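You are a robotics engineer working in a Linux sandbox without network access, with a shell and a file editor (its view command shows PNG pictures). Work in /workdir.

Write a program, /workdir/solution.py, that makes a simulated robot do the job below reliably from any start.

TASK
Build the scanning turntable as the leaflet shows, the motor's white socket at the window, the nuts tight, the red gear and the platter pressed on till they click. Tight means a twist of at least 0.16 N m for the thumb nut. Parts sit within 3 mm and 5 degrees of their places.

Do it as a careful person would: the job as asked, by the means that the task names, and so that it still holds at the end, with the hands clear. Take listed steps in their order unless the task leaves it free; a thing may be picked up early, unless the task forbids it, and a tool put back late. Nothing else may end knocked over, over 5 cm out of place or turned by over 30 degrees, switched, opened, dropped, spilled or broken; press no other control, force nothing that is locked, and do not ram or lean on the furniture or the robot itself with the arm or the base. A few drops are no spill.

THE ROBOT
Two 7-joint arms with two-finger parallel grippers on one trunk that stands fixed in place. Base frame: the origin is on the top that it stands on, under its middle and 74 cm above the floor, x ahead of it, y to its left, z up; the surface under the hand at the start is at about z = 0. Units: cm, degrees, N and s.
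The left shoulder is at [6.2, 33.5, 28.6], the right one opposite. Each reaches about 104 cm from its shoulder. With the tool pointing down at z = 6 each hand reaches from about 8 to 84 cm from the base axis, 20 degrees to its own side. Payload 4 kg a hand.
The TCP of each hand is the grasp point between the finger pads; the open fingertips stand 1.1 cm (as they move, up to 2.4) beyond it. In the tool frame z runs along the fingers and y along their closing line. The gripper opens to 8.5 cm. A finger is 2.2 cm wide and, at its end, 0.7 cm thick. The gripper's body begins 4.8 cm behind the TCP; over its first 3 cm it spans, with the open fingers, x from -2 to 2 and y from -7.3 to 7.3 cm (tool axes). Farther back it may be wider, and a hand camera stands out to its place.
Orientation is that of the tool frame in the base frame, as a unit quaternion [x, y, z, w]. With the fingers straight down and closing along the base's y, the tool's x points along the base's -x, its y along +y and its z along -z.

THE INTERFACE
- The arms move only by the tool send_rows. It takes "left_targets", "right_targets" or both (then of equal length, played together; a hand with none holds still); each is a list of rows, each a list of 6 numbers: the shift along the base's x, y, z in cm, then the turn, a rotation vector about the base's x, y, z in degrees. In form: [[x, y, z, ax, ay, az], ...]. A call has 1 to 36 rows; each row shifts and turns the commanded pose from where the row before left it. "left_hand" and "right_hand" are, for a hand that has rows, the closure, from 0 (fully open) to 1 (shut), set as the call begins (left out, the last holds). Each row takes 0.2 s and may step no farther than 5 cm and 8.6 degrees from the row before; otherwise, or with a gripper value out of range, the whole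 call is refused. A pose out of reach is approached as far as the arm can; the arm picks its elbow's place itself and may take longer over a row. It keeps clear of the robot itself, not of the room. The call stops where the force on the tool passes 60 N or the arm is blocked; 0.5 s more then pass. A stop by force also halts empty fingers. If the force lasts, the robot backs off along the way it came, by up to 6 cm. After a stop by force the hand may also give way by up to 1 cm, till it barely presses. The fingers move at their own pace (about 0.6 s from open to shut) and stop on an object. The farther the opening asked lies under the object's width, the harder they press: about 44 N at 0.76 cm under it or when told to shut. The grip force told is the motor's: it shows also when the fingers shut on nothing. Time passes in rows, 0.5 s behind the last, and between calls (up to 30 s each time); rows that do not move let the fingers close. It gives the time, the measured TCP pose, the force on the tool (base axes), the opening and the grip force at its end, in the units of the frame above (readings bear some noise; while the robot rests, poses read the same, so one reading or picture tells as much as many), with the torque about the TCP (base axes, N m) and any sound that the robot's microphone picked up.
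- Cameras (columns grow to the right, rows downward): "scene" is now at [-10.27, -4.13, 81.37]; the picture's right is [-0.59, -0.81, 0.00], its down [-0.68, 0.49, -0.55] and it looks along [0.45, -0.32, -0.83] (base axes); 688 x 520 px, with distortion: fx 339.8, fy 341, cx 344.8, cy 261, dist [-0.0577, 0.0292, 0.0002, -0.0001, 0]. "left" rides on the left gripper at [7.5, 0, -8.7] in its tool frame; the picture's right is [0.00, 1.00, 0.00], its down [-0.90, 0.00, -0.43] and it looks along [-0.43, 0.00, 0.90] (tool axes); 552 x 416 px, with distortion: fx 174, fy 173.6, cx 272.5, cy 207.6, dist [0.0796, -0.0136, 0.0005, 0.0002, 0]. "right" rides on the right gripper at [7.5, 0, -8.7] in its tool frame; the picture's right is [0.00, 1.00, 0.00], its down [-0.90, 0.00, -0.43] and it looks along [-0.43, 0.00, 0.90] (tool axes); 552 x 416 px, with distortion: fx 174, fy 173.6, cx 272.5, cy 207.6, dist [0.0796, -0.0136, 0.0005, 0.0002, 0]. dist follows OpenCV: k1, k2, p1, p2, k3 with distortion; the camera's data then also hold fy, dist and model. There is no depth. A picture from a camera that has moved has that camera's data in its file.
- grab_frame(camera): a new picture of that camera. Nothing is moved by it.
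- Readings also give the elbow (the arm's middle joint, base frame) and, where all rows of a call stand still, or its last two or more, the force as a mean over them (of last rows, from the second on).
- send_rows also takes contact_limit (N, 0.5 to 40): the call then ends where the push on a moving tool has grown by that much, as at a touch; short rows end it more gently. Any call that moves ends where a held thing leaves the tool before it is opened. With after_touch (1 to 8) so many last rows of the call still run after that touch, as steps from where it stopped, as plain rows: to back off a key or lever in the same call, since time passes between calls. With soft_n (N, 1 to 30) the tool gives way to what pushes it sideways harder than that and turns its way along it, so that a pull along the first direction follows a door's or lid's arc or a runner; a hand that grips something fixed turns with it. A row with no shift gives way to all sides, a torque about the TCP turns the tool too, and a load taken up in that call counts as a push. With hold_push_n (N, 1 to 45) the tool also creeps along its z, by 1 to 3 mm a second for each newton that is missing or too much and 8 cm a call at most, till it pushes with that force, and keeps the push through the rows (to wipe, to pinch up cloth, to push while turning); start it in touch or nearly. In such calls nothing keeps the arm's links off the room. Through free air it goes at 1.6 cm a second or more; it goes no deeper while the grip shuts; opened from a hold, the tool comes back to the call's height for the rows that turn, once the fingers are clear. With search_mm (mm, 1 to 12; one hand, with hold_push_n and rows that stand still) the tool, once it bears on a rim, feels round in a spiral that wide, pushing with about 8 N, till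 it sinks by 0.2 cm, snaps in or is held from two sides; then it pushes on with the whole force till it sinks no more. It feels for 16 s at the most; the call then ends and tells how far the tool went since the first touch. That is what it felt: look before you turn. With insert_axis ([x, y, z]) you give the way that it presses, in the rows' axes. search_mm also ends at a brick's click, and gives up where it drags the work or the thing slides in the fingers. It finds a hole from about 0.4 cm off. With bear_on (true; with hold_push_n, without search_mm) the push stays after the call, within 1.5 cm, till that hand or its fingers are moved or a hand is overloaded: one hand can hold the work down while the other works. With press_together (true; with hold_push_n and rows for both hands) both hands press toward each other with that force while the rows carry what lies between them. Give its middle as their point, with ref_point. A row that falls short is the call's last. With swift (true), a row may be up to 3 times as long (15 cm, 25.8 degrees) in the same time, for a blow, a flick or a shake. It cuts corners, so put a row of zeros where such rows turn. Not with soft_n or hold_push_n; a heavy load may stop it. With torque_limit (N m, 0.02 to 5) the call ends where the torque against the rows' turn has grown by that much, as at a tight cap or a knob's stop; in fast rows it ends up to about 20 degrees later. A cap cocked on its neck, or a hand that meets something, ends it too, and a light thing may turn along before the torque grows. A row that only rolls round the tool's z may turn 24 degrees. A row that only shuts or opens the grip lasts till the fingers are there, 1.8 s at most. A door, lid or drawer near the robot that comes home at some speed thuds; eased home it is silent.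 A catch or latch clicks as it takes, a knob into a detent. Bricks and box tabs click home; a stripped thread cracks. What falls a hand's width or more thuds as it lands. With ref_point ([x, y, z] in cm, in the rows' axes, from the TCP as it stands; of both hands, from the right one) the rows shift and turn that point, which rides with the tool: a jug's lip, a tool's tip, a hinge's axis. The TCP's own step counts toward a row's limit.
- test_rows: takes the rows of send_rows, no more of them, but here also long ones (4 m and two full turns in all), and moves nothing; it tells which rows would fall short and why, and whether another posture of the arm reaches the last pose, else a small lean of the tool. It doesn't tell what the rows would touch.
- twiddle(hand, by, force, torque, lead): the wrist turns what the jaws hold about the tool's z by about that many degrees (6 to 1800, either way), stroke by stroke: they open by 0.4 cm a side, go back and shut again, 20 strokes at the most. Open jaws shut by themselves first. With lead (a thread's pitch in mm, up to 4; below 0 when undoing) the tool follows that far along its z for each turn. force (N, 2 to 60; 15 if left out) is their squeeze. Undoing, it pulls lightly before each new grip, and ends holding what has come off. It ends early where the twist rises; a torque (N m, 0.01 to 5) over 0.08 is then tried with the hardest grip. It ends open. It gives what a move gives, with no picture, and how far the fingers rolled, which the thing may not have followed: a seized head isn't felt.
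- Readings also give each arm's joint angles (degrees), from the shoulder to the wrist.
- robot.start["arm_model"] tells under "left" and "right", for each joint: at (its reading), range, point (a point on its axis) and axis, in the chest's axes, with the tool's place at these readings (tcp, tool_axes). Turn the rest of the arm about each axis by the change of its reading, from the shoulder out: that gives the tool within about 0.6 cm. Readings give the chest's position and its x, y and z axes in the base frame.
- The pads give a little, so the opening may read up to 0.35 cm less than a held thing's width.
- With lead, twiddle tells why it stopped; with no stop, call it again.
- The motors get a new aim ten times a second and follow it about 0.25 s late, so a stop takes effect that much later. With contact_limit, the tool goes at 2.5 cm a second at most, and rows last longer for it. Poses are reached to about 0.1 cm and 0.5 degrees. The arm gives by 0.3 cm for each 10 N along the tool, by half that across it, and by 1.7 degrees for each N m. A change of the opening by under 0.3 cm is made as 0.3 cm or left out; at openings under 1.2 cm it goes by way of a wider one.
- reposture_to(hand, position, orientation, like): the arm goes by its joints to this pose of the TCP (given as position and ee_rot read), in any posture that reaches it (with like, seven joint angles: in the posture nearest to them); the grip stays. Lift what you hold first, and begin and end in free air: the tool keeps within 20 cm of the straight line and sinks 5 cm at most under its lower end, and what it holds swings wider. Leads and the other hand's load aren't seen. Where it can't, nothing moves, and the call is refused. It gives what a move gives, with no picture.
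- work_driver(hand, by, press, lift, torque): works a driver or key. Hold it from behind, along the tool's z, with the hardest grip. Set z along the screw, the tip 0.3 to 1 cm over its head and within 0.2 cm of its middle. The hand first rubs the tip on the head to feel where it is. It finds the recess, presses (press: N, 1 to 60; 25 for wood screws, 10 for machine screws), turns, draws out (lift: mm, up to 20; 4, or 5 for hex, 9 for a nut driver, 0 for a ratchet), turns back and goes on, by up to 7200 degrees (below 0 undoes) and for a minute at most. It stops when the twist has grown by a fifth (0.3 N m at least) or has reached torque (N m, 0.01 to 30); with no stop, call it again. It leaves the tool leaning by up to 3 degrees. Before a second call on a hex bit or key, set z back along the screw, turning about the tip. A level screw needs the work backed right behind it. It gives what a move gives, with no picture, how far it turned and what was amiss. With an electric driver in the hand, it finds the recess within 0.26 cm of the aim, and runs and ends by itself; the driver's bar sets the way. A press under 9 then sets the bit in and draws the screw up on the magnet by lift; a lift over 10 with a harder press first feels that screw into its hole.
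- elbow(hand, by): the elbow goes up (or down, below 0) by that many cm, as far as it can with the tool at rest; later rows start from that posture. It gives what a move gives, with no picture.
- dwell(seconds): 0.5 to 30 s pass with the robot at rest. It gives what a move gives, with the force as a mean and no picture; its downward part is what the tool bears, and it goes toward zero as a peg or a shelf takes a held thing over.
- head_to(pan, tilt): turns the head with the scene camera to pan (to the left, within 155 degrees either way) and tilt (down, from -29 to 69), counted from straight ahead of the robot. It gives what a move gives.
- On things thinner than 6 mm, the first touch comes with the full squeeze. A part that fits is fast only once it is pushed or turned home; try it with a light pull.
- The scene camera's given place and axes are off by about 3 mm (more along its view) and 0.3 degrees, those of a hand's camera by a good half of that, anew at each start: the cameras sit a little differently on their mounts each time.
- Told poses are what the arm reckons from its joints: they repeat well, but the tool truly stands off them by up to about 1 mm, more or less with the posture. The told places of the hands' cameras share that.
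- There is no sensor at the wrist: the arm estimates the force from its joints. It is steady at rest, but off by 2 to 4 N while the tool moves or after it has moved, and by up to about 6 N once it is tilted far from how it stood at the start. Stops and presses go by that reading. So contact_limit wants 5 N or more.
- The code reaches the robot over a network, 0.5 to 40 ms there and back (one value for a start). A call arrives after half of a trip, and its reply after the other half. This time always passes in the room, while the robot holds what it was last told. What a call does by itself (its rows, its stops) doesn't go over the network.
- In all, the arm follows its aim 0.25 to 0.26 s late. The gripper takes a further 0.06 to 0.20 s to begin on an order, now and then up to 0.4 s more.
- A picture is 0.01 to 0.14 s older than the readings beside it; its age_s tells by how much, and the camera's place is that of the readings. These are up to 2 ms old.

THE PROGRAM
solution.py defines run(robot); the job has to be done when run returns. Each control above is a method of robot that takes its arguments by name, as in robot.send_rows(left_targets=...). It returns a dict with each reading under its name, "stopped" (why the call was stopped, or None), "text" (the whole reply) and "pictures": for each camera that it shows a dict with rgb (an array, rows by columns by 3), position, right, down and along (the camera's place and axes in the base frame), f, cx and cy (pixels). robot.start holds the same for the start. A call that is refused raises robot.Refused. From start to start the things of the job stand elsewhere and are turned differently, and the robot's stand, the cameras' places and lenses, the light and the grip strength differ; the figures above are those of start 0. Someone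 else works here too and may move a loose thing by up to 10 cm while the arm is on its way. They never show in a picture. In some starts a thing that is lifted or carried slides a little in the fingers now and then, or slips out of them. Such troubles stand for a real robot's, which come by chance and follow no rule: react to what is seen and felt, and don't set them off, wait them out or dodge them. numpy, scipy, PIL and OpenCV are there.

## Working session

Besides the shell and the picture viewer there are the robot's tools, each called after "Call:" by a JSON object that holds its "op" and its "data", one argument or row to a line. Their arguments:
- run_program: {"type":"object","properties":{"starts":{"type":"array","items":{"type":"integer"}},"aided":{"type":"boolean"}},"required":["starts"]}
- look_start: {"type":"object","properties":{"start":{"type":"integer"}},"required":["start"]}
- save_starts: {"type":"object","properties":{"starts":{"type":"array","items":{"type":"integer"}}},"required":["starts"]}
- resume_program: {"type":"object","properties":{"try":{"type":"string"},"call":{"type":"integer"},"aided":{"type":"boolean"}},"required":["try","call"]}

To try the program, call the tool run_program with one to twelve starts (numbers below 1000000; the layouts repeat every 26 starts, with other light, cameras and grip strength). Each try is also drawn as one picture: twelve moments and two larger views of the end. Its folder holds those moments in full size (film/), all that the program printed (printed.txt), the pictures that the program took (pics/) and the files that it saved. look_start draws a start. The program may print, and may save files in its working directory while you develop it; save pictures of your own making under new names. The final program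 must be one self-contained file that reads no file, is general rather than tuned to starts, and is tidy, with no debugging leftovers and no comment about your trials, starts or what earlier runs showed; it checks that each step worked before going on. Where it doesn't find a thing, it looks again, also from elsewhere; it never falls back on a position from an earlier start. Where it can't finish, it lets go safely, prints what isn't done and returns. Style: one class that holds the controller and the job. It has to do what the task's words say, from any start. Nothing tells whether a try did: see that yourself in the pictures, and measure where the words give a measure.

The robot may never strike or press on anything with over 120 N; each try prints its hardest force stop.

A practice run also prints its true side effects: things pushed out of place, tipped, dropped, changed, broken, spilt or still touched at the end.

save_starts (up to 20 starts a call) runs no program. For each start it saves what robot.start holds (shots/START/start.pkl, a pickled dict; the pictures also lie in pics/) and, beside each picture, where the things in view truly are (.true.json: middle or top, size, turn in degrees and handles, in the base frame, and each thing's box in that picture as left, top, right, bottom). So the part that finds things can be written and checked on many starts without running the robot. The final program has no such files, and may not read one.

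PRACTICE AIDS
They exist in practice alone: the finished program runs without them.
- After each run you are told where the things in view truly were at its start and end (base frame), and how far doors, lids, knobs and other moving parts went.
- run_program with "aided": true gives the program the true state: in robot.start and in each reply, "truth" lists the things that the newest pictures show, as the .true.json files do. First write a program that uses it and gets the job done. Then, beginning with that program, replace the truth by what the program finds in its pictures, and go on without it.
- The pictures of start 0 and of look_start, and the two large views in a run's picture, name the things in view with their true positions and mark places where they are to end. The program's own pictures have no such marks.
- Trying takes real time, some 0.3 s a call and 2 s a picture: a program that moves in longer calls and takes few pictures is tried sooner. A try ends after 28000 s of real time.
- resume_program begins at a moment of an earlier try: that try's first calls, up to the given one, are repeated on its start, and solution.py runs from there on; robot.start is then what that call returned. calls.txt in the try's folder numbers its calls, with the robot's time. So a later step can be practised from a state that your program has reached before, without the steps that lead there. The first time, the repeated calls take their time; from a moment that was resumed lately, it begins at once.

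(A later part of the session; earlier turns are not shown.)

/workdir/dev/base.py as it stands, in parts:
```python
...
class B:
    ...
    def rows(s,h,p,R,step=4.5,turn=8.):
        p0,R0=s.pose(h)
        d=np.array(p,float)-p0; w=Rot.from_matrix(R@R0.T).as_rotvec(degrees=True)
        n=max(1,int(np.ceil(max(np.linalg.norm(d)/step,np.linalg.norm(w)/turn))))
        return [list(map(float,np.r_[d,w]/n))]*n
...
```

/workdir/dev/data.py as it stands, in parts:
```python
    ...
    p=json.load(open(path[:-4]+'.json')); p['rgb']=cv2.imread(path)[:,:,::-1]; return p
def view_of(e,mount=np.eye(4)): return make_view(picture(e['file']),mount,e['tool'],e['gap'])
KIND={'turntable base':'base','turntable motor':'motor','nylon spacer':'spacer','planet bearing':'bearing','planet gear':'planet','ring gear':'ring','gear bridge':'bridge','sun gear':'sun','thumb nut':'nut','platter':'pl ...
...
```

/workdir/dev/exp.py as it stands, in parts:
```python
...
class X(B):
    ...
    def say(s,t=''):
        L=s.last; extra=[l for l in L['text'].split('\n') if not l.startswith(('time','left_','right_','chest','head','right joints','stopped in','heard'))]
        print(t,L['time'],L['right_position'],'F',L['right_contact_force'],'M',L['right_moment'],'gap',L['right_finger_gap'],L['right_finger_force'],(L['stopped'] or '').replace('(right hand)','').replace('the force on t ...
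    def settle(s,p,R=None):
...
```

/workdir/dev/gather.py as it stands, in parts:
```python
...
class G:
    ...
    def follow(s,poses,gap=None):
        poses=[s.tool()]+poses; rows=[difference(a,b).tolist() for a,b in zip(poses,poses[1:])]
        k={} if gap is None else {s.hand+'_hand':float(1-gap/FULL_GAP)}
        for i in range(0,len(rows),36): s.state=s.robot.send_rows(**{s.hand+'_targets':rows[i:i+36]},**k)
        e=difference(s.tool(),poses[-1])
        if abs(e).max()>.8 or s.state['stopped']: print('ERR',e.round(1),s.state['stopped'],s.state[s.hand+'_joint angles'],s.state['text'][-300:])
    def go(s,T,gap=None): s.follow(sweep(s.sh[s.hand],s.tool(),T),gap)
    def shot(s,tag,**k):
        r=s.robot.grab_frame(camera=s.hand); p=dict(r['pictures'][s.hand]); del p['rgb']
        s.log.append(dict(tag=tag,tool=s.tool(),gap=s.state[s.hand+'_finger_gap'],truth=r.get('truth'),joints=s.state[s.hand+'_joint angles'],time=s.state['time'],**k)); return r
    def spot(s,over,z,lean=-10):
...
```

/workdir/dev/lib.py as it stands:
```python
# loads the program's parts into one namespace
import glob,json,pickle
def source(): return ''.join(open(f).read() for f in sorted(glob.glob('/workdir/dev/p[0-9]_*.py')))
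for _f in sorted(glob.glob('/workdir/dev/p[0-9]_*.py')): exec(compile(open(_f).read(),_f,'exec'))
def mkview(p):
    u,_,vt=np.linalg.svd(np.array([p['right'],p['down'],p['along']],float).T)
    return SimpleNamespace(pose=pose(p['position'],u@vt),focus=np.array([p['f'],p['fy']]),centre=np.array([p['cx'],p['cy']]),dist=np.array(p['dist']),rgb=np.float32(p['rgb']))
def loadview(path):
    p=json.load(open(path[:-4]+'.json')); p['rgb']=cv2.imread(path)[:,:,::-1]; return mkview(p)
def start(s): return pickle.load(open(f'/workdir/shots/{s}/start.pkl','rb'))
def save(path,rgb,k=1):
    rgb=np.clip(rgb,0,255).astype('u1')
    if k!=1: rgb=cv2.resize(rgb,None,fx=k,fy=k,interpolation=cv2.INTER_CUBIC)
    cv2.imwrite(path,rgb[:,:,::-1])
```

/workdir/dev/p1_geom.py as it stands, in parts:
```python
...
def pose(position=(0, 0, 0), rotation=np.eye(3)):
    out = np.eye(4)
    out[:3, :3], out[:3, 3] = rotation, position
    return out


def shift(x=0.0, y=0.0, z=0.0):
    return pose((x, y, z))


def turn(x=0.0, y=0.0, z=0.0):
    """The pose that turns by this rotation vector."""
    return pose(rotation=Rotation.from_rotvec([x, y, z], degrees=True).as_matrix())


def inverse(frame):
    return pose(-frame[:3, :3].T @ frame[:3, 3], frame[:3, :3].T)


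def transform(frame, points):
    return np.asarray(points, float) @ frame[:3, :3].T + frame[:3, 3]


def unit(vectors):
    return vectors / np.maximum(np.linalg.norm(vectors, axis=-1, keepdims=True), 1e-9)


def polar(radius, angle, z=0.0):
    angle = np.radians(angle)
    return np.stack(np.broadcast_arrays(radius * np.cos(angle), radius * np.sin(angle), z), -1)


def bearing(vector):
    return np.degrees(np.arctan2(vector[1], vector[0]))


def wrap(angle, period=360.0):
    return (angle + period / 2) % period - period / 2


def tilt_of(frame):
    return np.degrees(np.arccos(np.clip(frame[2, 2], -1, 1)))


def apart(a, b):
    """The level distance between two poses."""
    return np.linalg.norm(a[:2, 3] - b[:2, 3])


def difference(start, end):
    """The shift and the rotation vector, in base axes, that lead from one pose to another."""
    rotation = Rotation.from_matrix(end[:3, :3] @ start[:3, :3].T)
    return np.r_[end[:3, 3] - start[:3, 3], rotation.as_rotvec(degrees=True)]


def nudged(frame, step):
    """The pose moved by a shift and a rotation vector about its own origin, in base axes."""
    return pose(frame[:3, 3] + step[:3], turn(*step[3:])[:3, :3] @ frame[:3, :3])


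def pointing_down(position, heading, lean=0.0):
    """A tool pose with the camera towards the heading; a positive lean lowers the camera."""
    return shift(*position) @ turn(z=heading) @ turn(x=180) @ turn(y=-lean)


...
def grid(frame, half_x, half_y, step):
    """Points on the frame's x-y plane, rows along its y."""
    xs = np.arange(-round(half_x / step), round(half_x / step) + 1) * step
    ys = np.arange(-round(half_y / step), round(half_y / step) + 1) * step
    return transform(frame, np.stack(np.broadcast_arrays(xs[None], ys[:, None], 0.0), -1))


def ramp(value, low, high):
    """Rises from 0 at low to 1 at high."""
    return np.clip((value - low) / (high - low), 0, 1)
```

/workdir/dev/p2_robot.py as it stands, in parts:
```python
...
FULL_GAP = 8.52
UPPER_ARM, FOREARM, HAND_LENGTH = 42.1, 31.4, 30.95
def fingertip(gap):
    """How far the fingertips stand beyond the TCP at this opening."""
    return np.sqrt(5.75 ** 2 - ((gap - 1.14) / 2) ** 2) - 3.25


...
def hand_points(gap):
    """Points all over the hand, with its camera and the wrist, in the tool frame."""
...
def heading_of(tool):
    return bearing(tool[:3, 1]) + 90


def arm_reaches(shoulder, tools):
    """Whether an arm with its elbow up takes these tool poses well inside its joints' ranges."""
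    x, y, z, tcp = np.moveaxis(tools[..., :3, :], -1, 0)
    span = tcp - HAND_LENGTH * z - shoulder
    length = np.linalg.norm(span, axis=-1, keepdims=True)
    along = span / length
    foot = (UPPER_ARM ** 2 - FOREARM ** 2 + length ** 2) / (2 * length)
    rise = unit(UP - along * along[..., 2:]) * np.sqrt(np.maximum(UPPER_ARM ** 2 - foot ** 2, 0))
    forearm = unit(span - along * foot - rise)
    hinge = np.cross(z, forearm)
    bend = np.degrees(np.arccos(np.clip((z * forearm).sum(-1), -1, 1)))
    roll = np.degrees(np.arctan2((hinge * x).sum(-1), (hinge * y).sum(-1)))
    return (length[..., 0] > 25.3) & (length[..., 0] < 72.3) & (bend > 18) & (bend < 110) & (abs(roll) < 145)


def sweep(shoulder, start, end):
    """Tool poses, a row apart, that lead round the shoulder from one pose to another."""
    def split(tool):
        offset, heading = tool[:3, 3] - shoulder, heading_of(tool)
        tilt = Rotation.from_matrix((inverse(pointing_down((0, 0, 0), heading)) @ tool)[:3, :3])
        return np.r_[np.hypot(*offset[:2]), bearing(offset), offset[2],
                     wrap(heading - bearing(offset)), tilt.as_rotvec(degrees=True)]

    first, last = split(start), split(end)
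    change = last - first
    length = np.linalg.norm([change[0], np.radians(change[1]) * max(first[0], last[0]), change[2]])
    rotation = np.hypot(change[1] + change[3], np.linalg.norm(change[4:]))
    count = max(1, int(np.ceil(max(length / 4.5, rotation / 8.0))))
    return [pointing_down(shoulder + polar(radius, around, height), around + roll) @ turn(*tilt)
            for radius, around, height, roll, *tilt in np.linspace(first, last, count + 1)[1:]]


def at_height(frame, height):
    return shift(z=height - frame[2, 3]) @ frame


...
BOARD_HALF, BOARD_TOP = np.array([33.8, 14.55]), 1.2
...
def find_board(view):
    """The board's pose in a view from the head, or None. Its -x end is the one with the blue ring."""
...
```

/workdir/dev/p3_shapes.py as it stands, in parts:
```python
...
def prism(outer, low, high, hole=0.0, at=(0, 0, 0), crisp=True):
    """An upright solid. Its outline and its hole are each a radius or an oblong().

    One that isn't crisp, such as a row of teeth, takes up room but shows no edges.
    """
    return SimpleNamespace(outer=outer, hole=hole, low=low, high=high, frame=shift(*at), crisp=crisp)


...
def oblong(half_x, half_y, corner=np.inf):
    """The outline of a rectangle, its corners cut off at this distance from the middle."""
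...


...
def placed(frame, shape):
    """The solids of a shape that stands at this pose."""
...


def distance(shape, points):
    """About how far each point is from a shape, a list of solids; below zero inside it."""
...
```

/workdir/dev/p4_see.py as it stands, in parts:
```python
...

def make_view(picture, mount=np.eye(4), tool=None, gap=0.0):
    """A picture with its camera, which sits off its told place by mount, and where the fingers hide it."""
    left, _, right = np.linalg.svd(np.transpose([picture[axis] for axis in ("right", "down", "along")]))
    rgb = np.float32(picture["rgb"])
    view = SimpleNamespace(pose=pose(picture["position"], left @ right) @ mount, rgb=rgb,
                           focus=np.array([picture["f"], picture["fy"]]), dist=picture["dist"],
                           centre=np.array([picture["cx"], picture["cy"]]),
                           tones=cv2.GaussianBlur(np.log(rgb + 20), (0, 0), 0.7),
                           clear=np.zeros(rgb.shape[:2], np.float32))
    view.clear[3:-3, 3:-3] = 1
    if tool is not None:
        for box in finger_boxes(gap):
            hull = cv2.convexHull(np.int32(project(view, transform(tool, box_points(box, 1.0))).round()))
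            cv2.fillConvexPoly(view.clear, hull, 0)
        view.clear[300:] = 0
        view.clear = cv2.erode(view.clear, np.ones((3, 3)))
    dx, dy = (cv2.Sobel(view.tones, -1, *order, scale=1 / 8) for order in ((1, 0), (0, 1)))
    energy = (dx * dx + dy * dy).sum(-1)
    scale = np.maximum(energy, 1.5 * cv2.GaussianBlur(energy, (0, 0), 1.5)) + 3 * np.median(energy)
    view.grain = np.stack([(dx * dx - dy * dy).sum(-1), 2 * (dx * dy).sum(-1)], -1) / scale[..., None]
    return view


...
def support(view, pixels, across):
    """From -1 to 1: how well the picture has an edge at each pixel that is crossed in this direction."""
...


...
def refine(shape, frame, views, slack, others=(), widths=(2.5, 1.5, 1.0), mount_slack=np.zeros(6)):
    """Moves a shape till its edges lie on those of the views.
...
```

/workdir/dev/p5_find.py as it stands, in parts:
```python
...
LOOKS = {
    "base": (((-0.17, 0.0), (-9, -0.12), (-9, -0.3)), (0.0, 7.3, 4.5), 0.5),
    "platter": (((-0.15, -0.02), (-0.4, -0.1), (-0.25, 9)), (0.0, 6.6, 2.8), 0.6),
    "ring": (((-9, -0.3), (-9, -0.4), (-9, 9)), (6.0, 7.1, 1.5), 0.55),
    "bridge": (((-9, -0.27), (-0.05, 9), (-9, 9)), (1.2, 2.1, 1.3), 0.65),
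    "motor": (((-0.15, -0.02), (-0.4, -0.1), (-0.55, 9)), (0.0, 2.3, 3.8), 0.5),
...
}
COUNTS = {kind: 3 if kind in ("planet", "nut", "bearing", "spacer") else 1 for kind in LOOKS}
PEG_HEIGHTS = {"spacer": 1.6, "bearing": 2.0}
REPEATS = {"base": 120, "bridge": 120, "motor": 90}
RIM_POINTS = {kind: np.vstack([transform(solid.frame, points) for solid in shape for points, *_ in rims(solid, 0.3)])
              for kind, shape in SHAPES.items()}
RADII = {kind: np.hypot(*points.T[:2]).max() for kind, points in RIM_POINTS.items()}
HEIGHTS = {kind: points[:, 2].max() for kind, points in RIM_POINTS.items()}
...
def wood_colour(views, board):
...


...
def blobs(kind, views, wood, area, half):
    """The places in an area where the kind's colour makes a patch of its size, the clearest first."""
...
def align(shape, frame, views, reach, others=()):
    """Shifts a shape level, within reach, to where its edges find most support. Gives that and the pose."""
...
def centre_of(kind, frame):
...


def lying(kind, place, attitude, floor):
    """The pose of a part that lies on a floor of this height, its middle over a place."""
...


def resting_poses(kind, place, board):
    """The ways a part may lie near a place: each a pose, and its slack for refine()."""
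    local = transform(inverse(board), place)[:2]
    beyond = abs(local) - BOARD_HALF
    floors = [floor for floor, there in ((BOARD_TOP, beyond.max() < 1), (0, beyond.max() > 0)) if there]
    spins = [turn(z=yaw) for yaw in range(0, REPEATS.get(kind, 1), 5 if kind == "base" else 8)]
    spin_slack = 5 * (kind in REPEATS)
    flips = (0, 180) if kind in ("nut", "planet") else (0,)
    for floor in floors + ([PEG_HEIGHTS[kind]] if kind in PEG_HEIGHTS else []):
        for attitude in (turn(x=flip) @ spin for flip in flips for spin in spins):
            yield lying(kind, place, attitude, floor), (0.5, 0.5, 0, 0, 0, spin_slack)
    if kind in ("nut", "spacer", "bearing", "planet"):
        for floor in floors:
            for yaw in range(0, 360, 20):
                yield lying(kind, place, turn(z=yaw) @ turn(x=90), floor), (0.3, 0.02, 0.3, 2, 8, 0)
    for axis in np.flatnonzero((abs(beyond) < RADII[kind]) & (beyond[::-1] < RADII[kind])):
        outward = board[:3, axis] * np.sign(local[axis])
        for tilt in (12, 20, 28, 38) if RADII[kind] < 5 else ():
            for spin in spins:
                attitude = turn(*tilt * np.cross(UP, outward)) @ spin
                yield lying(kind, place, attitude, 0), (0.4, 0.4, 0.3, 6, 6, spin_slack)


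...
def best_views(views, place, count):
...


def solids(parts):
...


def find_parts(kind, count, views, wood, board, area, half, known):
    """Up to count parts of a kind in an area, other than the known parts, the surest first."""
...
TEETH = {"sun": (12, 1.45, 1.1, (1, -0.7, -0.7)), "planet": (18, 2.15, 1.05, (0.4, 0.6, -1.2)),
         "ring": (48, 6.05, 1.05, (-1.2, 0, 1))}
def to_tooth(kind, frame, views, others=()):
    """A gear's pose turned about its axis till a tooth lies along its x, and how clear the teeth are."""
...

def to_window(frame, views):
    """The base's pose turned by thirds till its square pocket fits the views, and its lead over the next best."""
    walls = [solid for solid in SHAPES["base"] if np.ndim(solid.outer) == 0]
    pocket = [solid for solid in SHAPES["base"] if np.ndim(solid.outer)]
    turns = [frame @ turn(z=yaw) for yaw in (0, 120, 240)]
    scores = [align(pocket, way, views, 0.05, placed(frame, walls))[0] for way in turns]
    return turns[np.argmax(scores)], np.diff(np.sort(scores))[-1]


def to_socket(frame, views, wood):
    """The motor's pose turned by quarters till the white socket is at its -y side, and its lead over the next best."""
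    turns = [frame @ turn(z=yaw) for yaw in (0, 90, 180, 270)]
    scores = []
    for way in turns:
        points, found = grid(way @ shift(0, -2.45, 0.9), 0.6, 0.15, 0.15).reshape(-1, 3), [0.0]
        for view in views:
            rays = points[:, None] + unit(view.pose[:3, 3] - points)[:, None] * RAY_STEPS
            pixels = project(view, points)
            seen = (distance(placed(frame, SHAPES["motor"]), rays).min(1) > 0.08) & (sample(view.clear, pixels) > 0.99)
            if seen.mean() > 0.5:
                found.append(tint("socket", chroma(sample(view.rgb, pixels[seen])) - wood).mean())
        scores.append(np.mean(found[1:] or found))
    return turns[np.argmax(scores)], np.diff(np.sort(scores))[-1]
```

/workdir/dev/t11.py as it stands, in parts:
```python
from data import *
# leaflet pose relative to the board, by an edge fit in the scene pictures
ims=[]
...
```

View /workdir/v/a.png

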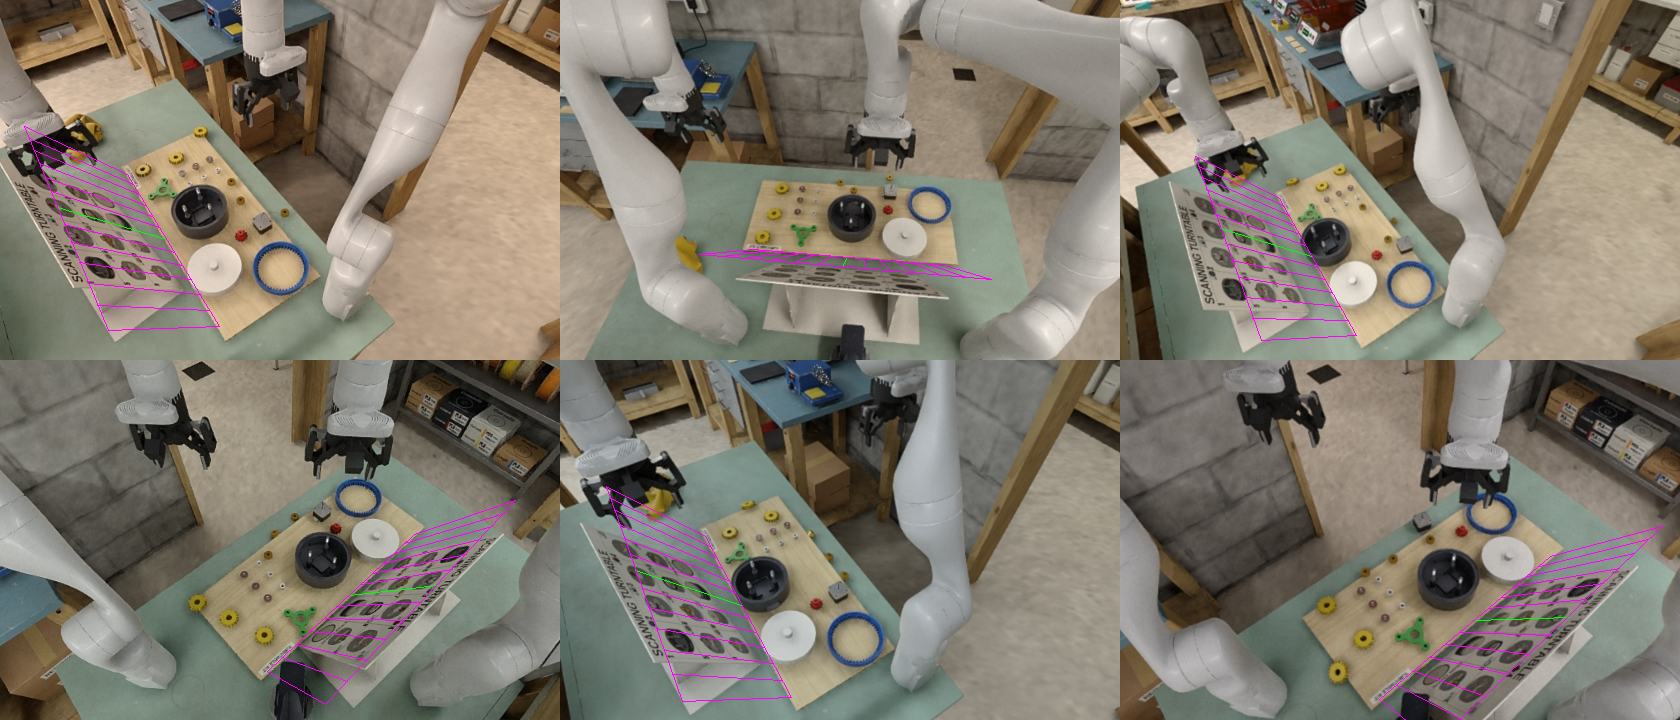

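```bash
cd /workdir/dev; python3 - <<'E'
s=open('p2_robot.py').read()
a=s.index('def arm_reaches'); b=s.index('def sweep')
s=s[:a]+'''def arm_joints(shoulder, tools):
    """Where an arm with its elbow up has its elbow and its wrist at these tool poses."""
    wrist = tools[..., :3, 3] - HAND_LENGTH * tools[..., :3, 2]
    length = np.linalg.norm(wrist - shoulder, axis=-1, keepdims=True)
    along = (wrist - shoulder) / length
    foot = (UPPER_ARM ** 2 - FOREARM ** 2 + length ** 2) / (2 * length)
    rise = unit(UP - along * along[..., 2:]) * np.sqrt(np.maximum(UPPER_ARM ** 2 - foot ** 2, 0))
    return shoulder + along * foot + rise, wrist


def arm_reaches(shoulder, tools):
    """Whether that arm takes these tool poses well inside its joints' ranges."""
    x, y, z, _ = np.moveaxis(tools[..., :3, :], -1, 0)
    elbow, wrist = arm_joints(shoulder, tools)
    length, forearm = np.linalg.norm(wrist - shoulder, axis=-1), unit(wrist - elbow)
    hinge = np.cross(z, forearm)
    bend = np.degrees(np.arccos(np.clip((z * forearm).sum(-1), -1, 1)))
    roll = np.degrees(np.arctan2((hinge * x).sum(-1), (hinge * y).sum(-1)))
    return (length > 25.3) & (length < 72.3) & (bend > 18) & (bend < 110) & (abs(roll) < 145)


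def line(start, end):
    """Poses, a row apart, that lead straight from one pose to another."""
    change = difference(start, end)
    count = max(1, int(np.ceil(max(np.linalg.norm(change[:3]) / 3.0, np.linalg.norm(change[3:]) / 8.0))))
    return [nudged(start, change * (index + 1) / count) for index in range(count)]


'''+s[b:]
open('p2_robot.py','w').write(s)

s=open('p5_find.py').read()
a=s.index('def to_window'); b=s.index('def to_socket')
s=s[:a]+'''def find_base(assembly, near, views, reach):
    """The pose of the base, with what is mounted in it, within reach of a pose, and its edges' support."""
    walls, inside = assembly[:3], assembly[3:]
    frame = align(walls[:1], near, views, reach)[1]
    frame = refine(walls, frame, views, (0.5, 0.5, 0, 0, 0, 0))[0]
    for yaws in (range(0, 120, 3), (0, 120, 240)):
        turns = [frame @ turn(z=yaw) for yaw in yaws]
        frame = max(turns, key=lambda way: align(inside, way, views, 0.05, placed(frame, walls))[0])
        frame, score, _ = refine(assembly, frame, views, (0.5, 0.5, 0, 0, 0, 3))
    return frame, score


'''+s[b:]
a=s.index('def to_socket')
s=s[:a]+'''SOCKET = prism(oblong(0.8, 0.3), 0.3, 1.0, at=(0, -2.42, 0))


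def to_socket(frame, views):
    """The motor's pose turned by quarters till its socket is at its -y side, and the lead over the next best."""
    turns = [frame @ turn(z=yaw) for yaw in (0, 90, 180, 270)]
    scores = [align([SOCKET], way, views, 0.1, placed(frame, SHAPES["motor"]))[0] for way in turns]
    return turns[np.argmax(scores)], np.diff(np.sort(scores))[-1]
'''
s=s.replace('''REPEATS = {"base": 120, "bridge": 120, "motor": 90}''','''REPEATS = {"bridge": 120, "motor": 90}''').replace('5 if kind == "base" else 8','8')
s=s.replace('''COUNTS = {kind: 3 if kind in ("planet", "nut", "bearing", "spacer") else 1 for kind in LOOKS}''','''COUNTS = {kind: 3 if kind in ("planet", "nut", "bearing", "spacer") else 1 for kind in LOOKS if kind != "base"}''')
open('p5_find.py','w').write(s)
E
cat > p6_plan.py <<'E'


# ---------------------------------------------------------------- holding and seating parts

ANY_WAY = range(0, 180, 15)

# Each kind's width between the pads; the fingertips' height over its foot; the directions, in its own
# frame, that the pads' faces may run in; and how far from its axis they pinch, along and across these.
GRIPS = {
    "motor": (4.2, 2.6, (90,), (0.6, 0)),
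    "sun": (1.6, 1.85, ANY_WAY, (0, 0)),
    "spacer": (1.4, 0.3, ANY_WAY, (0, 0)),
    "bearing": (2.2, 0.2, ANY_WAY, (0, 0)),
    "planet": (4.9, 0.25, range(0, 180, 20), (0, 0)),
    "ring": (0.4, 1.35, range(0, 360, 15), (0, 6.92)),
    "bridge": (4.2, 0.65, POST_ANGLES, (0.7, 0)),
    "nut": (2.4, 0.3, ANY_WAY, (0, 0)),
    "platter": (2.2, 3.1, ANY_WAY, (0, 0)),
}

# In the leaflet's order, as heights of a kind's foot over the base's: where it sits in the end, where
# it may first meet something, below which it has surely entered, and where the hand lets go of it.
# Last, the step by which it may be turned on its seat.
SEATS = {kind: SimpleNamespace(home=home, meets=meets, entered=entered, release=release, step=step)
         for kind, (home, meets, entered, release, step) in {
    "motor": (1.2, 2.7, 1.6, 1.2, 360),
    "sun": (5.2, 7.4, 6.7, 5.3, 15),
    "spacer": (4.5, 8.8, 8.0, 5.0, 15),
    "bearing": (5.5, 8.8, 8.58, 5.5, 15),
    "planet": (5.5, 6.7, 5.85, 5.5, 20),
    "ring": (5.4, 6.7, 5.8, 5.4, 7.5),
    "bridge": (6.2, 8.8, 7.0, 6.2, 120),
    "nut": (7.6, 8.8, 8.55, 8.2, 15),
    "platter": (6.8, 7.9, 7.2, 6.9, 15),
}.items()}

# What stands round the board, in its frame: the leaflet on its stand, and the screen behind that.
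FURNITURE = [*placed(shift(0, 15, -BOARD_TOP) @ turn(x=-29), [prism(oblong(25, 8), -9, 32, at=(0, 8, 0))]),
             prism(oblong(90, 20), -2, 90, at=(0, 72, 0))]
ARM_FOOT = [prism(6.5, 0, 34)]
PEG = [prism(0.45, 0, 1.9)]


def holds(kind, lean, bias):
    """Tool poses, in a part's frame, that grip it; with bias 1 the pads' lower corner is on its axis."""
    width, tips, angles, pinch = GRIPS[kind]
    dip, reach = polar(1.1, 90 - lean)[:2]
    lift = shift(x=-bias * reach * np.sign(lean), z=tips + abs(dip))
    return np.array([turn(z=angle) @ shift(*pinch) @ turn(z=flip) @ lift @ pointing_down((0, 0, 0), 0, lean)
                     @ shift(z=-fingertip(width)) for angle in angles for flip in (0, 180)])


def clearance(tools, points, obstacles):
    """For each tool pose, how far these points, which ride with the tool, stay from the obstacles."""
    tools = np.asarray(tools)
    return distance(obstacles, points @ tools[:, :3, :3].transpose(0, 2, 1) + tools[:, None, :3, 3]).min(1)


def planet_phase(post, sun):
    """The turn, in the base's frame, at which a planet on a post meshes with a sun that is turned so."""
    return POST_ANGLES[post] + 170 + (POST_ANGLES[post] - sun) * 12 / 18


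def ring_phase(planets):
    """The turn at which the ring meshes best with planets that are turned so."""
    angles = np.array(POST_ANGLES)
    return np.angle(np.exp(1j * np.radians(48 * angles - 180 - 18 * (angles - planets))).sum(), deg=True) / 48
E
cat > p7_job.py <<'E'


# ---------------------------------------------------------------- the job

class TurntableBuilder:
    """Finds the kit's parts with a hand's camera and mounts them one by one.

    A step that goes wrong raises RuntimeError; mount() then looks afresh and tries it again.
    """

    def __init__(self, robot):
        self.robot, self.state = robot, robot.start
        self.hand = "right"
        self.shoulders = {"left": np.array([6.0, 33.0, 28.6]), "right": np.array([6.0, -33.0, 28.6])}
        self.lens = None                  # the camera's told pose in the tool frame
        self.correction = np.eye(4)       # its true pose in the told one
        self.board = self.wood = self.base = None
        self.room, self.pegs = [], []     # solids that stay where they are
        self.loose = []                   # parts that lie about, posed in the robot's frame
        self.mounted = {}                 # parts by (kind, post), posed in the base's frame
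        self.held = None                  # the part in the hand, posed in the tool frame

    # ------------------------------------------------------------ readings and moves

    def reading(self, name):
        return self.state[f"{self.hand}_{name}"]

    def tool(self):
        return pose(self.reading("position"), Rotation.from_quat(self.reading("ee_rot")).as_matrix())

    def send(self, rows, gap=None, **options):
        """Sends rows, and notices when the held part is gone."""
        if gap is not None:
            options[f"{self.hand}_hand"] = float(1 - gap / FULL_GAP)
        for first in range(0, len(rows), 36):
            self.state = self.robot.send_rows(**{f"{self.hand}_targets": np.array(rows[first:first + 36]).tolist()},
                                              **options)
            if self.held and self.reading("finger_gap") < 0.6 * GRIPS[self.held.kind][0]:
                kind, self.held = self.held.kind, None
                raise RuntimeError(f"the {kind} slipped out of the fingers")
            if self.state["stopped"]:
                break

    def follow(self, poses, gap=None, **options):
        poses = [self.tool(), *poses]
        self.send([difference(before, after) for before, after in zip(poses, poses[1:])], gap, **options)

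    def stay(self, count, gap=None, **options):
        self.send(np.zeros((count, 6)), gap, **options)

    def slide(self, target, gap=None, **options):
        self.follow(line(self.tool(), target), gap, **options)

    def settle(self, target):
        """Works off what is left of the way to a pose."""
        for _ in range(3):
            error = difference(self.tool(), target)
            if abs(error[:3]).max() > 0.025 or abs(error[3:]).max() > 0.25:
                self.slide(target)

    def carried_points(self):
        """Points on the hand, open or shut, and on what it holds, in the tool frame."""
        held = [transform(self.held.frame, RIM_POINTS[self.held.kind])] if self.held else []
        return np.vstack([hand_points(0.0), hand_points(FULL_GAP), *held])

    def raised(self, tool, extra=0.0):
        """The tool pose lifted, if need be, till the hand and its load pass over everything on the board."""
        ceiling = BOARD_TOP + (11.4 if ("platter", None) in self.mounted else HEIGHTS["base"])
        lowest = transform(tool, self.carried_points())[:, 2].min()
        return shift(z=max(0, ceiling + 1.2 + extra - lowest)) @ tool

    def rise(self):
        if self.raised(self.tool())[2, 3] > self.tool()[2, 3] + 0.3:
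            self.slide(self.raised(self.tool()))

    def go(self, target, gap=None):
        """Rises, travels above the kit and round the furniture, and comes straight down to a pose."""
        self.rise()
        start, shoulder = self.tool(), self.shoulders[self.hand]
        for extra in range(0, 31, 5):
            lifted, over = self.raised(start, extra), self.raised(target, extra)
            way = sweep(shoulder, lifted, over)
            if clearance(way, self.carried_points(), self.room).min() > 0:
                break
        else:
            raise RuntimeError("there is no free way")
        climb = line(start, lifted) + [lifted] if extra else []
        descent = [over, over] + line(over, target) if over[2, 3] > target[2, 3] + 0.1 else []
        self.follow(climb + way + descent, gap)
        error = difference(self.tool(), target)
        if abs(error[:3]).max() > 1 or abs(error[3:]).max() > 4:
            raise RuntimeError(f"the arm fell short of its aim ({self.state['stopped']})")

    def reposture(self, around):
        """Brings the arm, by its joints, to an easy posture high above the table."""
        target = at_height(pointing_down(self.shoulders[self.hand] + polar(40, around), around), 41)
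        self.slide(at_height(self.tool(), 41))
        self.state = self.robot.reposture_to(
            hand=self.hand, position=target[:3, 3].tolist(), like=[-around, 15, 0, 80, 0, 85, 0],
            orientation=Rotation.from_matrix(target[:3, :3]).as_quat().tolist())

    def park(self):
        """Takes the hand as far from the board as it can without nearing the screen."""
        places = {around: transform(inverse(self.board), self.shoulders[self.hand] + polar(40, around))
                  for around in range(-35, 36, 10)}
        self.reposture(max((around for around in places if places[around][1] < 36),
                           key=lambda around: np.hypot(*places[around][:2])))

    # ------------------------------------------------------------ choosing poses

    def assembly(self):
        return SHAPES["base"] + solids(self.mounted.values())

    def obstacles(self, near, without=None):
        """The solids of the kit round a pose."""
        parts = [part for part in self.loose if part is not without and apart(part.frame, near) < 40]
        return solids(parts) + self.pegs + placed(self.base, self.assembly())

    def feasible(self, tools):
        """Whether the arm reaches these tool poses with its forearm clear of the furniture."""
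        tools = np.asarray(tools)
        elbow, wrist = arm_joints(self.shoulders[self.hand], tools)
        forearm = wrist + np.linspace(0, 1, 6)[:, None, None] * (elbow - wrist)
        return arm_reaches(self.shoulders[self.hand], tools) & (distance(self.room, forearm).min(0) > 6.5)

    def rank(self, tools, gaps, obstacles, costs=0.0):
        """The indices of the tool poses that are in reach and clear at these openings, the best first."""
        tools = np.asarray(tools)
        lifted = np.array([at_height(tool, max(tool[2, 3], 14.5)) for tool in tools])
        usable = np.flatnonzero(self.feasible(tools) & self.feasible(lifted) & (abs(tools[:, 2, 1]) < 0.13))
        if not len(usable):
            return []
        points = np.vstack([hand_points(gap) for gap in gaps])
        floor = placed(self.board, SHAPES["board"] + [prism(200, -9, -BOARD_TOP)])
        room = clearance(tools[usable], points, obstacles + self.room)
        free = (room > 0.15) & (clearance(tools[usable], points, floor) > 0.1)
        headings = np.array([heading_of(tool) for tool in tools[usable]])
        outward = bearing((tools[usable, :3, 3] - self.shoulders[self.hand]).T)
        cost = (np.broadcast_to(costs, len(tools))[usable] + 2 * np.maximum(0.9 - room, 0)
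                + 0.003 * abs(wrap(headings - outward)) + 0.002 * abs(wrap(headings - heading_of(self.tool()))))
        return usable[free][np.argsort(cost[free])].tolist()

    def viewpoint(self, target, offset, height=0.0):
        """A tool pose from which the camera, about this level offset away, sees the target."""
        shoulder, wanted = self.shoulders[self.hand], np.asarray(target) + offset
        outward = unit((wanted - shoulder) * (1, 1, 0))
        tools, costs = [], []
        for lean in (0, 12, -12, -24, -36):
            level = max(height, self.raised(pointing_down((0, 0, 0), 0, lean))[2, 3])
            for roll in range(-120, 121, 15):
                heading = bearing(outward) + roll
                attitude = pointing_down((0, 0, level), heading, lean)
                for back in (0, 2, -2, 4, -4, 7, -7, 10, -10, 14, -14, 20):
                    tools.append(shift(*(wanted - back * outward - (attitude @ self.lens)[:3, 3])[:2]) @ attitude)
                    costs.append(abs(back) + 0.15 * abs(lean) + 0.01 * abs(roll)
                                 + 0.02 * abs(wrap(heading - heading_of(self.tool()))))
        cameras = np.array(tools) @ self.lens
        x, y, z = (unit(target - cameras[:, :3, 3])[:, None] @ cameras[:, :3, :3])[:, 0].T
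        costs = costs + 30 * (ramp(abs(x / z), 0.9, 1.4) + ramp(y / z, -0.8, -1.2) + ramp(y / z, 0.1, 0.5)) + 99 * (z < 0)
        for index in np.argsort(np.where(self.feasible(tools), costs, np.inf))[:200]:
            if clearance([tools[index]], self.carried_points(), self.room)[0] > 1:
                return tools[index]
        raise RuntimeError("there is no place to look from")

    # ------------------------------------------------------------ looking

    def snapshot(self):
        return self.robot.grab_frame(camera=self.hand)["pictures"][self.hand], self.tool(), self.reading("finger_gap")

    def look(self):
        return make_view(*self.snapshot(), self.correction)

    def look_round(self, target, angles, radius=10.0):
        """Views of a point from these directions."""
        views = []
        for angle in angles:
            self.go(self.viewpoint(target, polar(radius, angle)), None if self.held else FULL_GAP)
            views.append(self.look())
        return views

    def find_bench(self):
        """Finds the board with the head's camera, and so where the furniture stands."""
        self.board = find_board(make_view(self.state["pictures"]["scene"]))
        for pan in (None, 0, -35, 35):
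            if self.board is None:
                if pan is None:
                    for self.hand in HANDS:
                        self.slide(at_height(self.tool(), 41))
                else:
                    self.state = self.robot.head_to(pan=pan, tilt=55)
                self.board = find_board(make_view(self.robot.grab_frame(camera="scene")["pictures"]["scene"]))
        if self.board is None:
            raise RuntimeError("the board is not to be seen")
        self.room = placed(self.board, FURNITURE) + [
            solid for shoulder in self.shoulders.values() for solid in placed(shift(*shoulder[:2]), ARM_FOOT)]

    def get_ready(self):
        """Parks the left hand and brings the right one over the board."""
        self.lens = inverse(self.tool()) @ make_view(self.state["pictures"][self.hand]).pose
        self.find_bench()
        self.hand = "left"
        self.park()
        self.hand = "right"
        self.reposture(bearing(self.board[:3, 3] - self.shoulders[self.hand]) - 20)

    def calibrate(self, shots):
        """Finds the base in a survey's snapshots, and from views all round it how the camera sits."""
        views = [make_view(*shot) for shot in shots]
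        for widths in ((6, 4, 2), (3, 2, 1.5)):
            self.board = refine(SHAPES["board"], self.board, views, (1, 1, 0, 0, 0, 2), widths=widths)[0]
        self.wood = wood_colour(views, self.board)
        places = blobs("base", views, self.wood, self.board, BOARD_HALF)
        if not places:
            raise RuntimeError("the base is not to be seen")
        centre = places[0][1]
        outward, views = bearing(centre - self.shoulders[self.hand]), []
        for roll, height in ((-115, 16), (0, 14), (115, 16)):
            self.go(pointing_down((*centre[:2], height), outward + roll), FULL_GAP)
            views.append(make_view(*self.snapshot()))
        self.go(self.viewpoint(centre, 0, 15))
        views.append(make_view(*self.snapshot()))
        base, _ = find_base(SHAPES["base"], shift(*centre[:2], BOARD_TOP), views, 3)
        views += best_views([make_view(*shot) for shot in shots], centre, 2)
        base, score, correction = refine(SHAPES["base"], base, views, (1, 1, 0.02, 0.1, 0.1, 3), (),
                                         (4, 3, 2, 1.5, 1, 1), (0.2, 0.2, 0.3, 0.2, 0.2, 0.2))
        if score < 0.35:
            raise RuntimeError("the base is not where it was seen")
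        self.base, self.correction = shift(*base[:2, 3], BOARD_TOP) @ turn(z=bearing(base[:3, 0])), correction

    def survey(self, wide=False):
        """Looks over the whole board and its surroundings, and finds the base and the parts not yet mounted."""
        xs, ys = ((-36, -22, -7, 7, 22, 36), (-20, -6, 8)) if wide else ((-28, -14, 0, 14, 28), (-13, 3))
        places = [transform(self.board, (x, y, 0)) for row, y in enumerate(ys) for x in xs[::(-1) ** row]]
        shots = []
        for place in places:
            self.go(self.viewpoint(place, 0, 18), FULL_GAP)
            shots.append(self.snapshot())
        if self.base is None:
            self.calibrate(shots)
        views = [make_view(*shot, self.correction) for shot in shots]
        self.track_base(best_views(views, self.base[:3, 3], 4))
        known = [SimpleNamespace(kind="base", frame=self.base)]
        for kind, count in COUNTS.items():
            count -= sum(part.kind == kind for part in self.mounted.values())
            if count:
                known += find_parts(kind, count, views, self.wood, self.board, self.board @ shift(y=-5),
                                    BOARD_HALF + (14, 9) + 6 * wide, known)
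        self.loose = known[1:]
        if not self.pegs:
            self.pegs = [solid for part in self.loose if part.kind in PEG_HEIGHTS and part.frame[2, 3] > BOARD_TOP + 0.2
                         for solid in placed(shift(*part.frame[:2, 3], BOARD_TOP), PEG)]

    def track_base(self, views):
        """Brings the base's pose up to date; looks round for it if it has been moved."""
        load = solids([self.in_hand()]) if self.held else []
        frame = align(self.assembly(), self.base, views, 0.6, load)[1]
        frame, score, _ = refine(self.assembly(), frame, views, (0.5, 0.5, 0, 0, 0, 3), load)
        self.note("base", score=score, moved=difference(self.base, frame)[[0, 1, 5]])
        if score < 0.3:
            views = self.look_round(self.base[:3, 3] + 5 * UP, heading_of(self.tool()) + np.array([0, 120, 240]), 6)
            frame, score = find_base(self.assembly(), self.base, views, 12)
            if score < 0.3:
                raise RuntimeError("the base is not to be seen")
            self.base = frame
            raise RuntimeError("the base has been moved")
        self.base = frame

    def track_gears(self, views):
        """Brings the turns of the mounted gears up to date."""
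        load = solids([self.in_hand()]) if self.held else []
        for part in self.mounted.values():
            if part.kind in TEETH:
                others = placed(self.base, solids(other for other in self.mounted.values() if other is not part))
                frame, clear = to_tooth(part.kind, self.base @ part.frame, views, others + load)
                self.note("teeth", kind=part.kind, clear=clear, turn=difference(self.base @ part.frame, frame)[5])
                if clear > 0.5:
                    part.frame = inverse(self.base) @ frame

    def in_hand(self):
        """The held part, posed in the robot's frame."""
        return SimpleNamespace(kind=self.held.kind, frame=self.tool() @ self.held.frame)

    def track_held(self, view):
        """Brings the held part's pose in the fingers up to date."""
        kind = self.held.kind
        pinch = shift(z=fingertip(GRIPS[kind][0]) - 0.5)
        shape = placed(inverse(pinch) @ self.held.frame, SHAPES[kind])
        start = align(shape, self.tool() @ pinch, [view], 0.3)[1]
        frame, score, _ = refine(shape, start, [view], (0.3, 0.1, 0, 1, 2, 1) if kind == "ring" else (0.3, 0.1, 0, 0, 1, 0))
        moved = inverse(self.tool() @ pinch) @ frame
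        self.note("held", kind=kind, score=score, moved=difference(np.eye(4), moved))
        if score > 0.4 * LOOKS[kind][2]:
            self.held.frame = pinch @ moved @ inverse(pinch) @ self.held.frame

    def inspect(self, part):
        """Looks at a loose part from all sides and brings its pose up to date."""
        centre = centre_of(part.kind, part.frame)
        if part.kind == "motor":
            views = self.look_round(centre, bearing(part.frame[:3, 0]) + np.arange(4) * 90, 9)
        else:
            outward = bearing(centre - self.shoulders[self.hand])
            views = self.look_round(centre, outward + np.array([-120, 0, 120]), 10 - RADII[part.kind] / 2)
        known = [SimpleNamespace(kind="base", frame=self.base)] + [other for other in self.loose if other is not part]
        found = find_parts(part.kind, 1, views, self.wood, self.board, shift(*centre), np.array([2.5, 2.5]), known)
        if not found:
            raise RuntimeError(f"the {part.kind} is no longer where it was seen")
        part.frame = found[0].frame
        self.note("inspect", kind=part.kind, score=found[0].score, colour=found[0].colour, frame=part.frame)
        if part.kind in TEETH:
            part.frame = to_tooth(part.kind, part.frame, views)[0]
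        if part.kind == "motor":
            part.frame, lead = to_socket(part.frame, views)
            self.note("socket", lead=lead, yaw=bearing(part.frame[:3, 0]))

    # ------------------------------------------------------------ handling

    def seats(self, kind, post):
        """The poses in which a part may sit at its place."""
        def yaw(*key):
            return bearing(self.mounted[key].frame[:3, 0])

        phase = 0
        if kind == "planet":
            phase = planet_phase(post, yaw("sun", None))
        if kind == "ring":
            phase = ring_phase(np.array([yaw("planet", index) for index in range(3)]))
        place = self.base @ shift(*(POSTS[post] if post is not None else (0, 0, 0))) @ shift(z=SEATS[kind].home)
        return np.array([place @ turn(z=phase + angle) for angle in np.arange(0, 360, SEATS[kind].step)])

    def best_seat(self, kind, post, hold):
        """The seat that suits a part held so, or None."""
        seats, width = self.seats(kind, post), GRIPS[kind][0]
        tools = shift(z=SEATS[kind].release - SEATS[kind].home) @ seats @ hold
        inward = (unit(self.base[:2, 3] - tools[:, :2, 3]) * tools[:, :2, 0]).sum(1)
        order = self.rank(tools, (width, width + 0.9), self.obstacles(self.base), -0.3 * inward * (post is not None))
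        return seats[order[0]] if order else None

    def grip_for_seat(self, part, post):
        """A hold by which the part can go straight to its seat, or None."""
        width = GRIPS[part.kind][0]
        for lean in (0, -6, 6, -12, 12, -18, 18) if tilt_of(part.frame) < 45 else ():
            options = holds(part.kind, lean, 0.3)
            for index in self.rank(part.frame @ options, (width, width + 1.4), self.obstacles(part.frame, part))[:8]:
                if self.best_seat(part.kind, post, options[index]) is not None:
                    return options[index]
        return None

    def free_spot(self, kind, attitude, hold, near, without=None):
        """A pose on a free part of the board at which a part held so can be laid in this attitude, or None."""
        width, room = GRIPS[kind][0], RADII[kind] + 2
        obstacles = self.obstacles(self.board, without)
        places = grid(self.board, *BOARD_HALF - room - 1, 2.0).reshape(-1, 3)
        places = places[distance(obstacles, places + np.array([0.5, 1.2])[:, None, None] * UP).min(0) > room]
        cost = np.linalg.norm(places - near, axis=1) + 2 * abs(np.linalg.norm(places - self.shoulders[self.hand], axis=1) - 58)
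        for place in places[np.argsort(cost)][:60:3]:
            goals = np.array([lying(kind, place, turn(z=yaw) @ attitude, BOARD_TOP) for yaw in range(0, 360, 15)])
            order = self.rank(goals @ hold, (width, width + 1.4), obstacles)
            if order:
                return goals[order[0]]
        return None

    def lay_anew(self, part):
        """Takes a part as it lies and lays it upright within easy reach; one upside down goes on its side first."""
        kind, width = part.kind, GRIPS[part.kind][0]
        flipped = tilt_of(part.frame) > 110
        up = shift(z=HEIGHTS[kind]) @ turn(x=180) if flipped else np.eye(4)
        for lean in (50, -50, 55, -55, 60, -60) if tilt_of(part.frame) > 60 else sorted(range(-55, 56, 5), key=abs):
            options = up @ holds(kind, lean, 0.5)
            for index in self.rank(part.frame @ options, (width, width + 1.4), self.obstacles(part.frame, part))[:3]:
                hold = options[index]
                attitude = turn(*hold[:3, 1] * 90 * np.sign(-lean)) if flipped else np.eye(4)
                if flipped and (attitude @ hold)[2, 2] > 0:
                    attitude = inverse(attitude)
                goal = self.free_spot(kind, attitude, hold, part.frame[:3, 3], part)
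                if goal is not None:
                    self.note("relay", lean=lean, pick=part.frame @ hold, put=goal @ hold)
                    self.take(part, hold)
                    return self.lay_down(goal)
        raise RuntimeError(f"the {kind} lies where the hand can't take it")

    def take(self, part, hold):
        """Grips a part and lifts it."""
        kind, width, tool = part.kind, GRIPS[part.kind][0], part.frame @ hold
        self.go(shift(z=HEIGHTS[kind] - GRIPS[kind][1] + 1.5) @ tool, width + 1.4)
        view = self.look()
        score, frame = align(SHAPES[kind], part.frame, [view], 0.6)
        self.note("last look", kind=kind, score=score, moved=difference(part.frame, frame)[:2])
        if score < 0.4 * LOOKS[kind][2] or apart(frame, part.frame) > 0.45:
            raise RuntimeError(f"the {kind} is no longer where it was seen")
        self.slide(shift(z=0.15) @ tool, contact_limit=9)
        if self.tool()[2, 3] > tool[2, 3] + 0.45:
            raise RuntimeError(f"the fingers met something on their way down to the {kind}")
        self.settle(tool)
        frame = inverse(self.tool()) @ part.frame
        self.stay(1, 0.0)
        self.stay(1)
        self.note("grip", kind=kind, gap=self.reading("finger_gap"), off=frame[:3, 3] - inverse(hold)[:3, 3])
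        if abs(self.reading("finger_gap") - width) > 0.3:
            self.stay(1, width + 1.4)
            raise RuntimeError(f"the fingers did not close properly on the {kind}")
        self.loose = [other for other in self.loose if other is not part]
        self.held = SimpleNamespace(kind=kind, frame=shift(*(frame - inverse(hold))[:3, 3] * (1, 0, 1)) @ inverse(hold))
        self.slide(shift(z=2.0) @ self.tool())

    def let_go(self):
        """Opens the fingers a little; gives the part, posed in the robot's frame."""
        part, self.held = self.in_hand(), None
        self.stay(1, GRIPS[part.kind][0] + 0.9)
        self.stay(1)
        return part

    def lay_down(self, goal):
        """Sets the held part down at a pose on the board."""
        tool = goal @ inverse(self.held.frame)
        self.go(shift(z=1.5) @ tool)
        self.slide(shift(z=-0.1) @ tool, contact_limit=5)
        self.loose.append(self.let_go())
        self.rise()
        return self.loose[-1]

    def fetch(self, kind, post):
        """Takes the nearest part of a kind so that it can go to its seat."""
        parts = [part for part in self.loose if part.kind == kind]
        if not parts:
            raise RuntimeError(f"no {kind} is to be seen")
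        part = min(parts, key=lambda part: apart(part.frame, self.base) + tilt_of(part.frame))
        for _ in range(4):
            self.inspect(part)
            hold = self.grip_for_seat(part, post)
            if hold is not None:
                return self.take(part, hold)
            part = self.lay_anew(part)
        raise RuntimeError(f"the {kind} won't lie so that it can be mounted")

    # ------------------------------------------------------------ mounting

    def aim(self, post):
        """Looks at the base and the held part; gives the seat for the part."""
        view = self.look()
        self.track_held(view)
        self.track_base([view])
        if self.held.kind in ("planet", "ring"):
            self.track_gears([view])
        seat = self.best_seat(self.held.kind, post, inverse(self.held.frame))
        if seat is None:
            raise RuntimeError(f"the {self.held.kind} can't be brought to its seat as it is held")
        return seat

    def foot_height(self):
        return self.in_hand().frame[2, 3] - self.base[2, 3]

    def insert(self, post):
        """Brings the held part over its seat and lowers it there."""
        kind, levels = self.held.kind, SEATS[self.held.kind]

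        def tool_at(height):
            return at_height(seat, self.base[2, 3] + height) @ inverse(self.held.frame)

        seat = self.best_seat(kind, post, inverse(self.held.frame))
        if seat is None:
            raise RuntimeError(f"the {kind} can't be brought to its seat as it is held")
        tool = self.raised(tool_at(12.0))
        back = unit(tool[:3, 0] * (1, 1, 0)) * (3 if kind == "platter" else 0)
        self.go(shift(*(self.base[:3, 3] - (tool @ self.lens)[:3, 3] - back)[:2]) @ tool)
        seat = self.aim(post)
        if kind != "platter":
            self.go(tool_at(9.8))
            seat = self.aim(post)
        self.go(tool_at(9.8)) if kind == "platter" else self.settle(tool_at(9.5))
        outward = shift(*unit(seat[:3, 3] - self.base[:3, 3])[:2] * 0.2 * (kind == "planet"))
        if levels.meets < 8.5:
            self.slide(outward @ tool_at(levels.meets + 0.6), contact_limit=8)
        if self.foot_height() < levels.meets + 0.9:
            self.settle(outward @ tool_at(levels.meets + 0.25))
            if kind == "planet":
                self.slide(outward @ tool_at(6.4), contact_limit=6)
                if self.foot_height() < 6.55:
                    self.settle(tool_at(6.35))
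            self.slide(tool_at(levels.release - 0.1), contact_limit=7)
        self.note("lowered", kind=kind, foot=self.foot_height(), off=difference(seat, self.in_hand().frame)[:2], force=self.reading("contact_force"))
        if self.foot_height() > levels.entered:
            self.stay(5, hold_push_n=10, search_mm=3, insert_axis=[0, 0, -1])
            self.note("searched", foot=self.foot_height(), off=difference(seat, self.in_hand().frame)[:2], text=self.state["text"][-400:])
        if self.foot_height() > levels.entered:
            raise RuntimeError(f"the {kind} did not go onto its seat")
        if kind == "bearing":
            self.slide(shift(z=levels.home - self.foot_height()) @ self.tool(), contact_limit=22)
            self.note("pushed", foot=self.foot_height(), force=self.reading("contact_force"))
        return seat

    def press(self, top, gap, force):
        """Presses with the fingertips on a point; gives how far above it they end, and whether it clicked."""
        tools = [pointing_down(top + fingertip(gap) * UP, heading) for heading in range(0, 360, 15)]
        order = self.rank(shift(z=0.2) @ np.array(tools), (gap,), self.obstacles(self.base))
        if not order:
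            raise RuntimeError("the fingers can't get at the part to press it")
        tool = tools[order[0]]
        self.go(self.raised(tool), gap)
        self.settle(self.raised(tool))
        self.slide(shift(z=-0.3) @ tool, contact_limit=8)
        first, clicked = self.tool()[2, 3] - tool[2, 3], False
        for _ in range(4):
            before = self.tool()[2, 3]
            self.stay(10, hold_push_n=force)
            clicked |= bool(self.state.get("heard"))
            self.note("press", first=first, now=self.tool()[2, 3] - tool[2, 3], heard=self.state.get("heard"), force=self.reading("contact_force"))
            if clicked or self.tool()[2, 3] > before - 0.3:
                break
        left = self.tool()[2, 3] - tool[2, 3]
        self.slide(shift(z=1.0) @ self.tool())
        return left, clicked

    def screw_on(self, seat):
        """Runs the nut that stands on its post down and tightens it."""
        grip = seat @ holds("nut", 0, 0)[0] @ shift(z=-0.25)
        self.slide(pointing_down(grip[:3, 3] + (self.foot - SEATS["nut"].home) * UP, heading_of(self.tool())))
        start = self.tool()[2, 3]
        for _ in range(6):
            self.state = self.robot.twiddle(hand=self.hand, by=900, force=15, torque=0.2, lead=1.25)
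            self.note("twiddle", sunk=start - self.tool()[2, 3], stopped=self.state["stopped"], rolled=self.state.get("fingers rolled"), joints=self.reading("joint angles"), moment=self.reading("moment"))
            if self.state["stopped"]:
                break
        self.stay(1, 0.0)
        self.stay(1)
        rest = self.reading("moment")[2]
        for _ in range(6):
            self.send([[0, 0, 0, 0, 0, -1.0]] * 4, hold_push_n=12)
            self.note("tighten", twist=self.reading("moment")[2] - rest, rest=rest, heard=self.state.get("heard"))
            if self.reading("moment")[2] - rest > 0.26:
                break
        self.stay(1, 3.4)
        self.stay(1)
        self.rise()
        self.state = self.robot.elbow(hand=self.hand, by=20)

    def confirm(self, kind, seat):
        """Looks at a part that has been mounted; gives its pose."""
        centre = centre_of(kind, seat)
        inward = bearing(self.base[:3, 3] - centre + 0.01)
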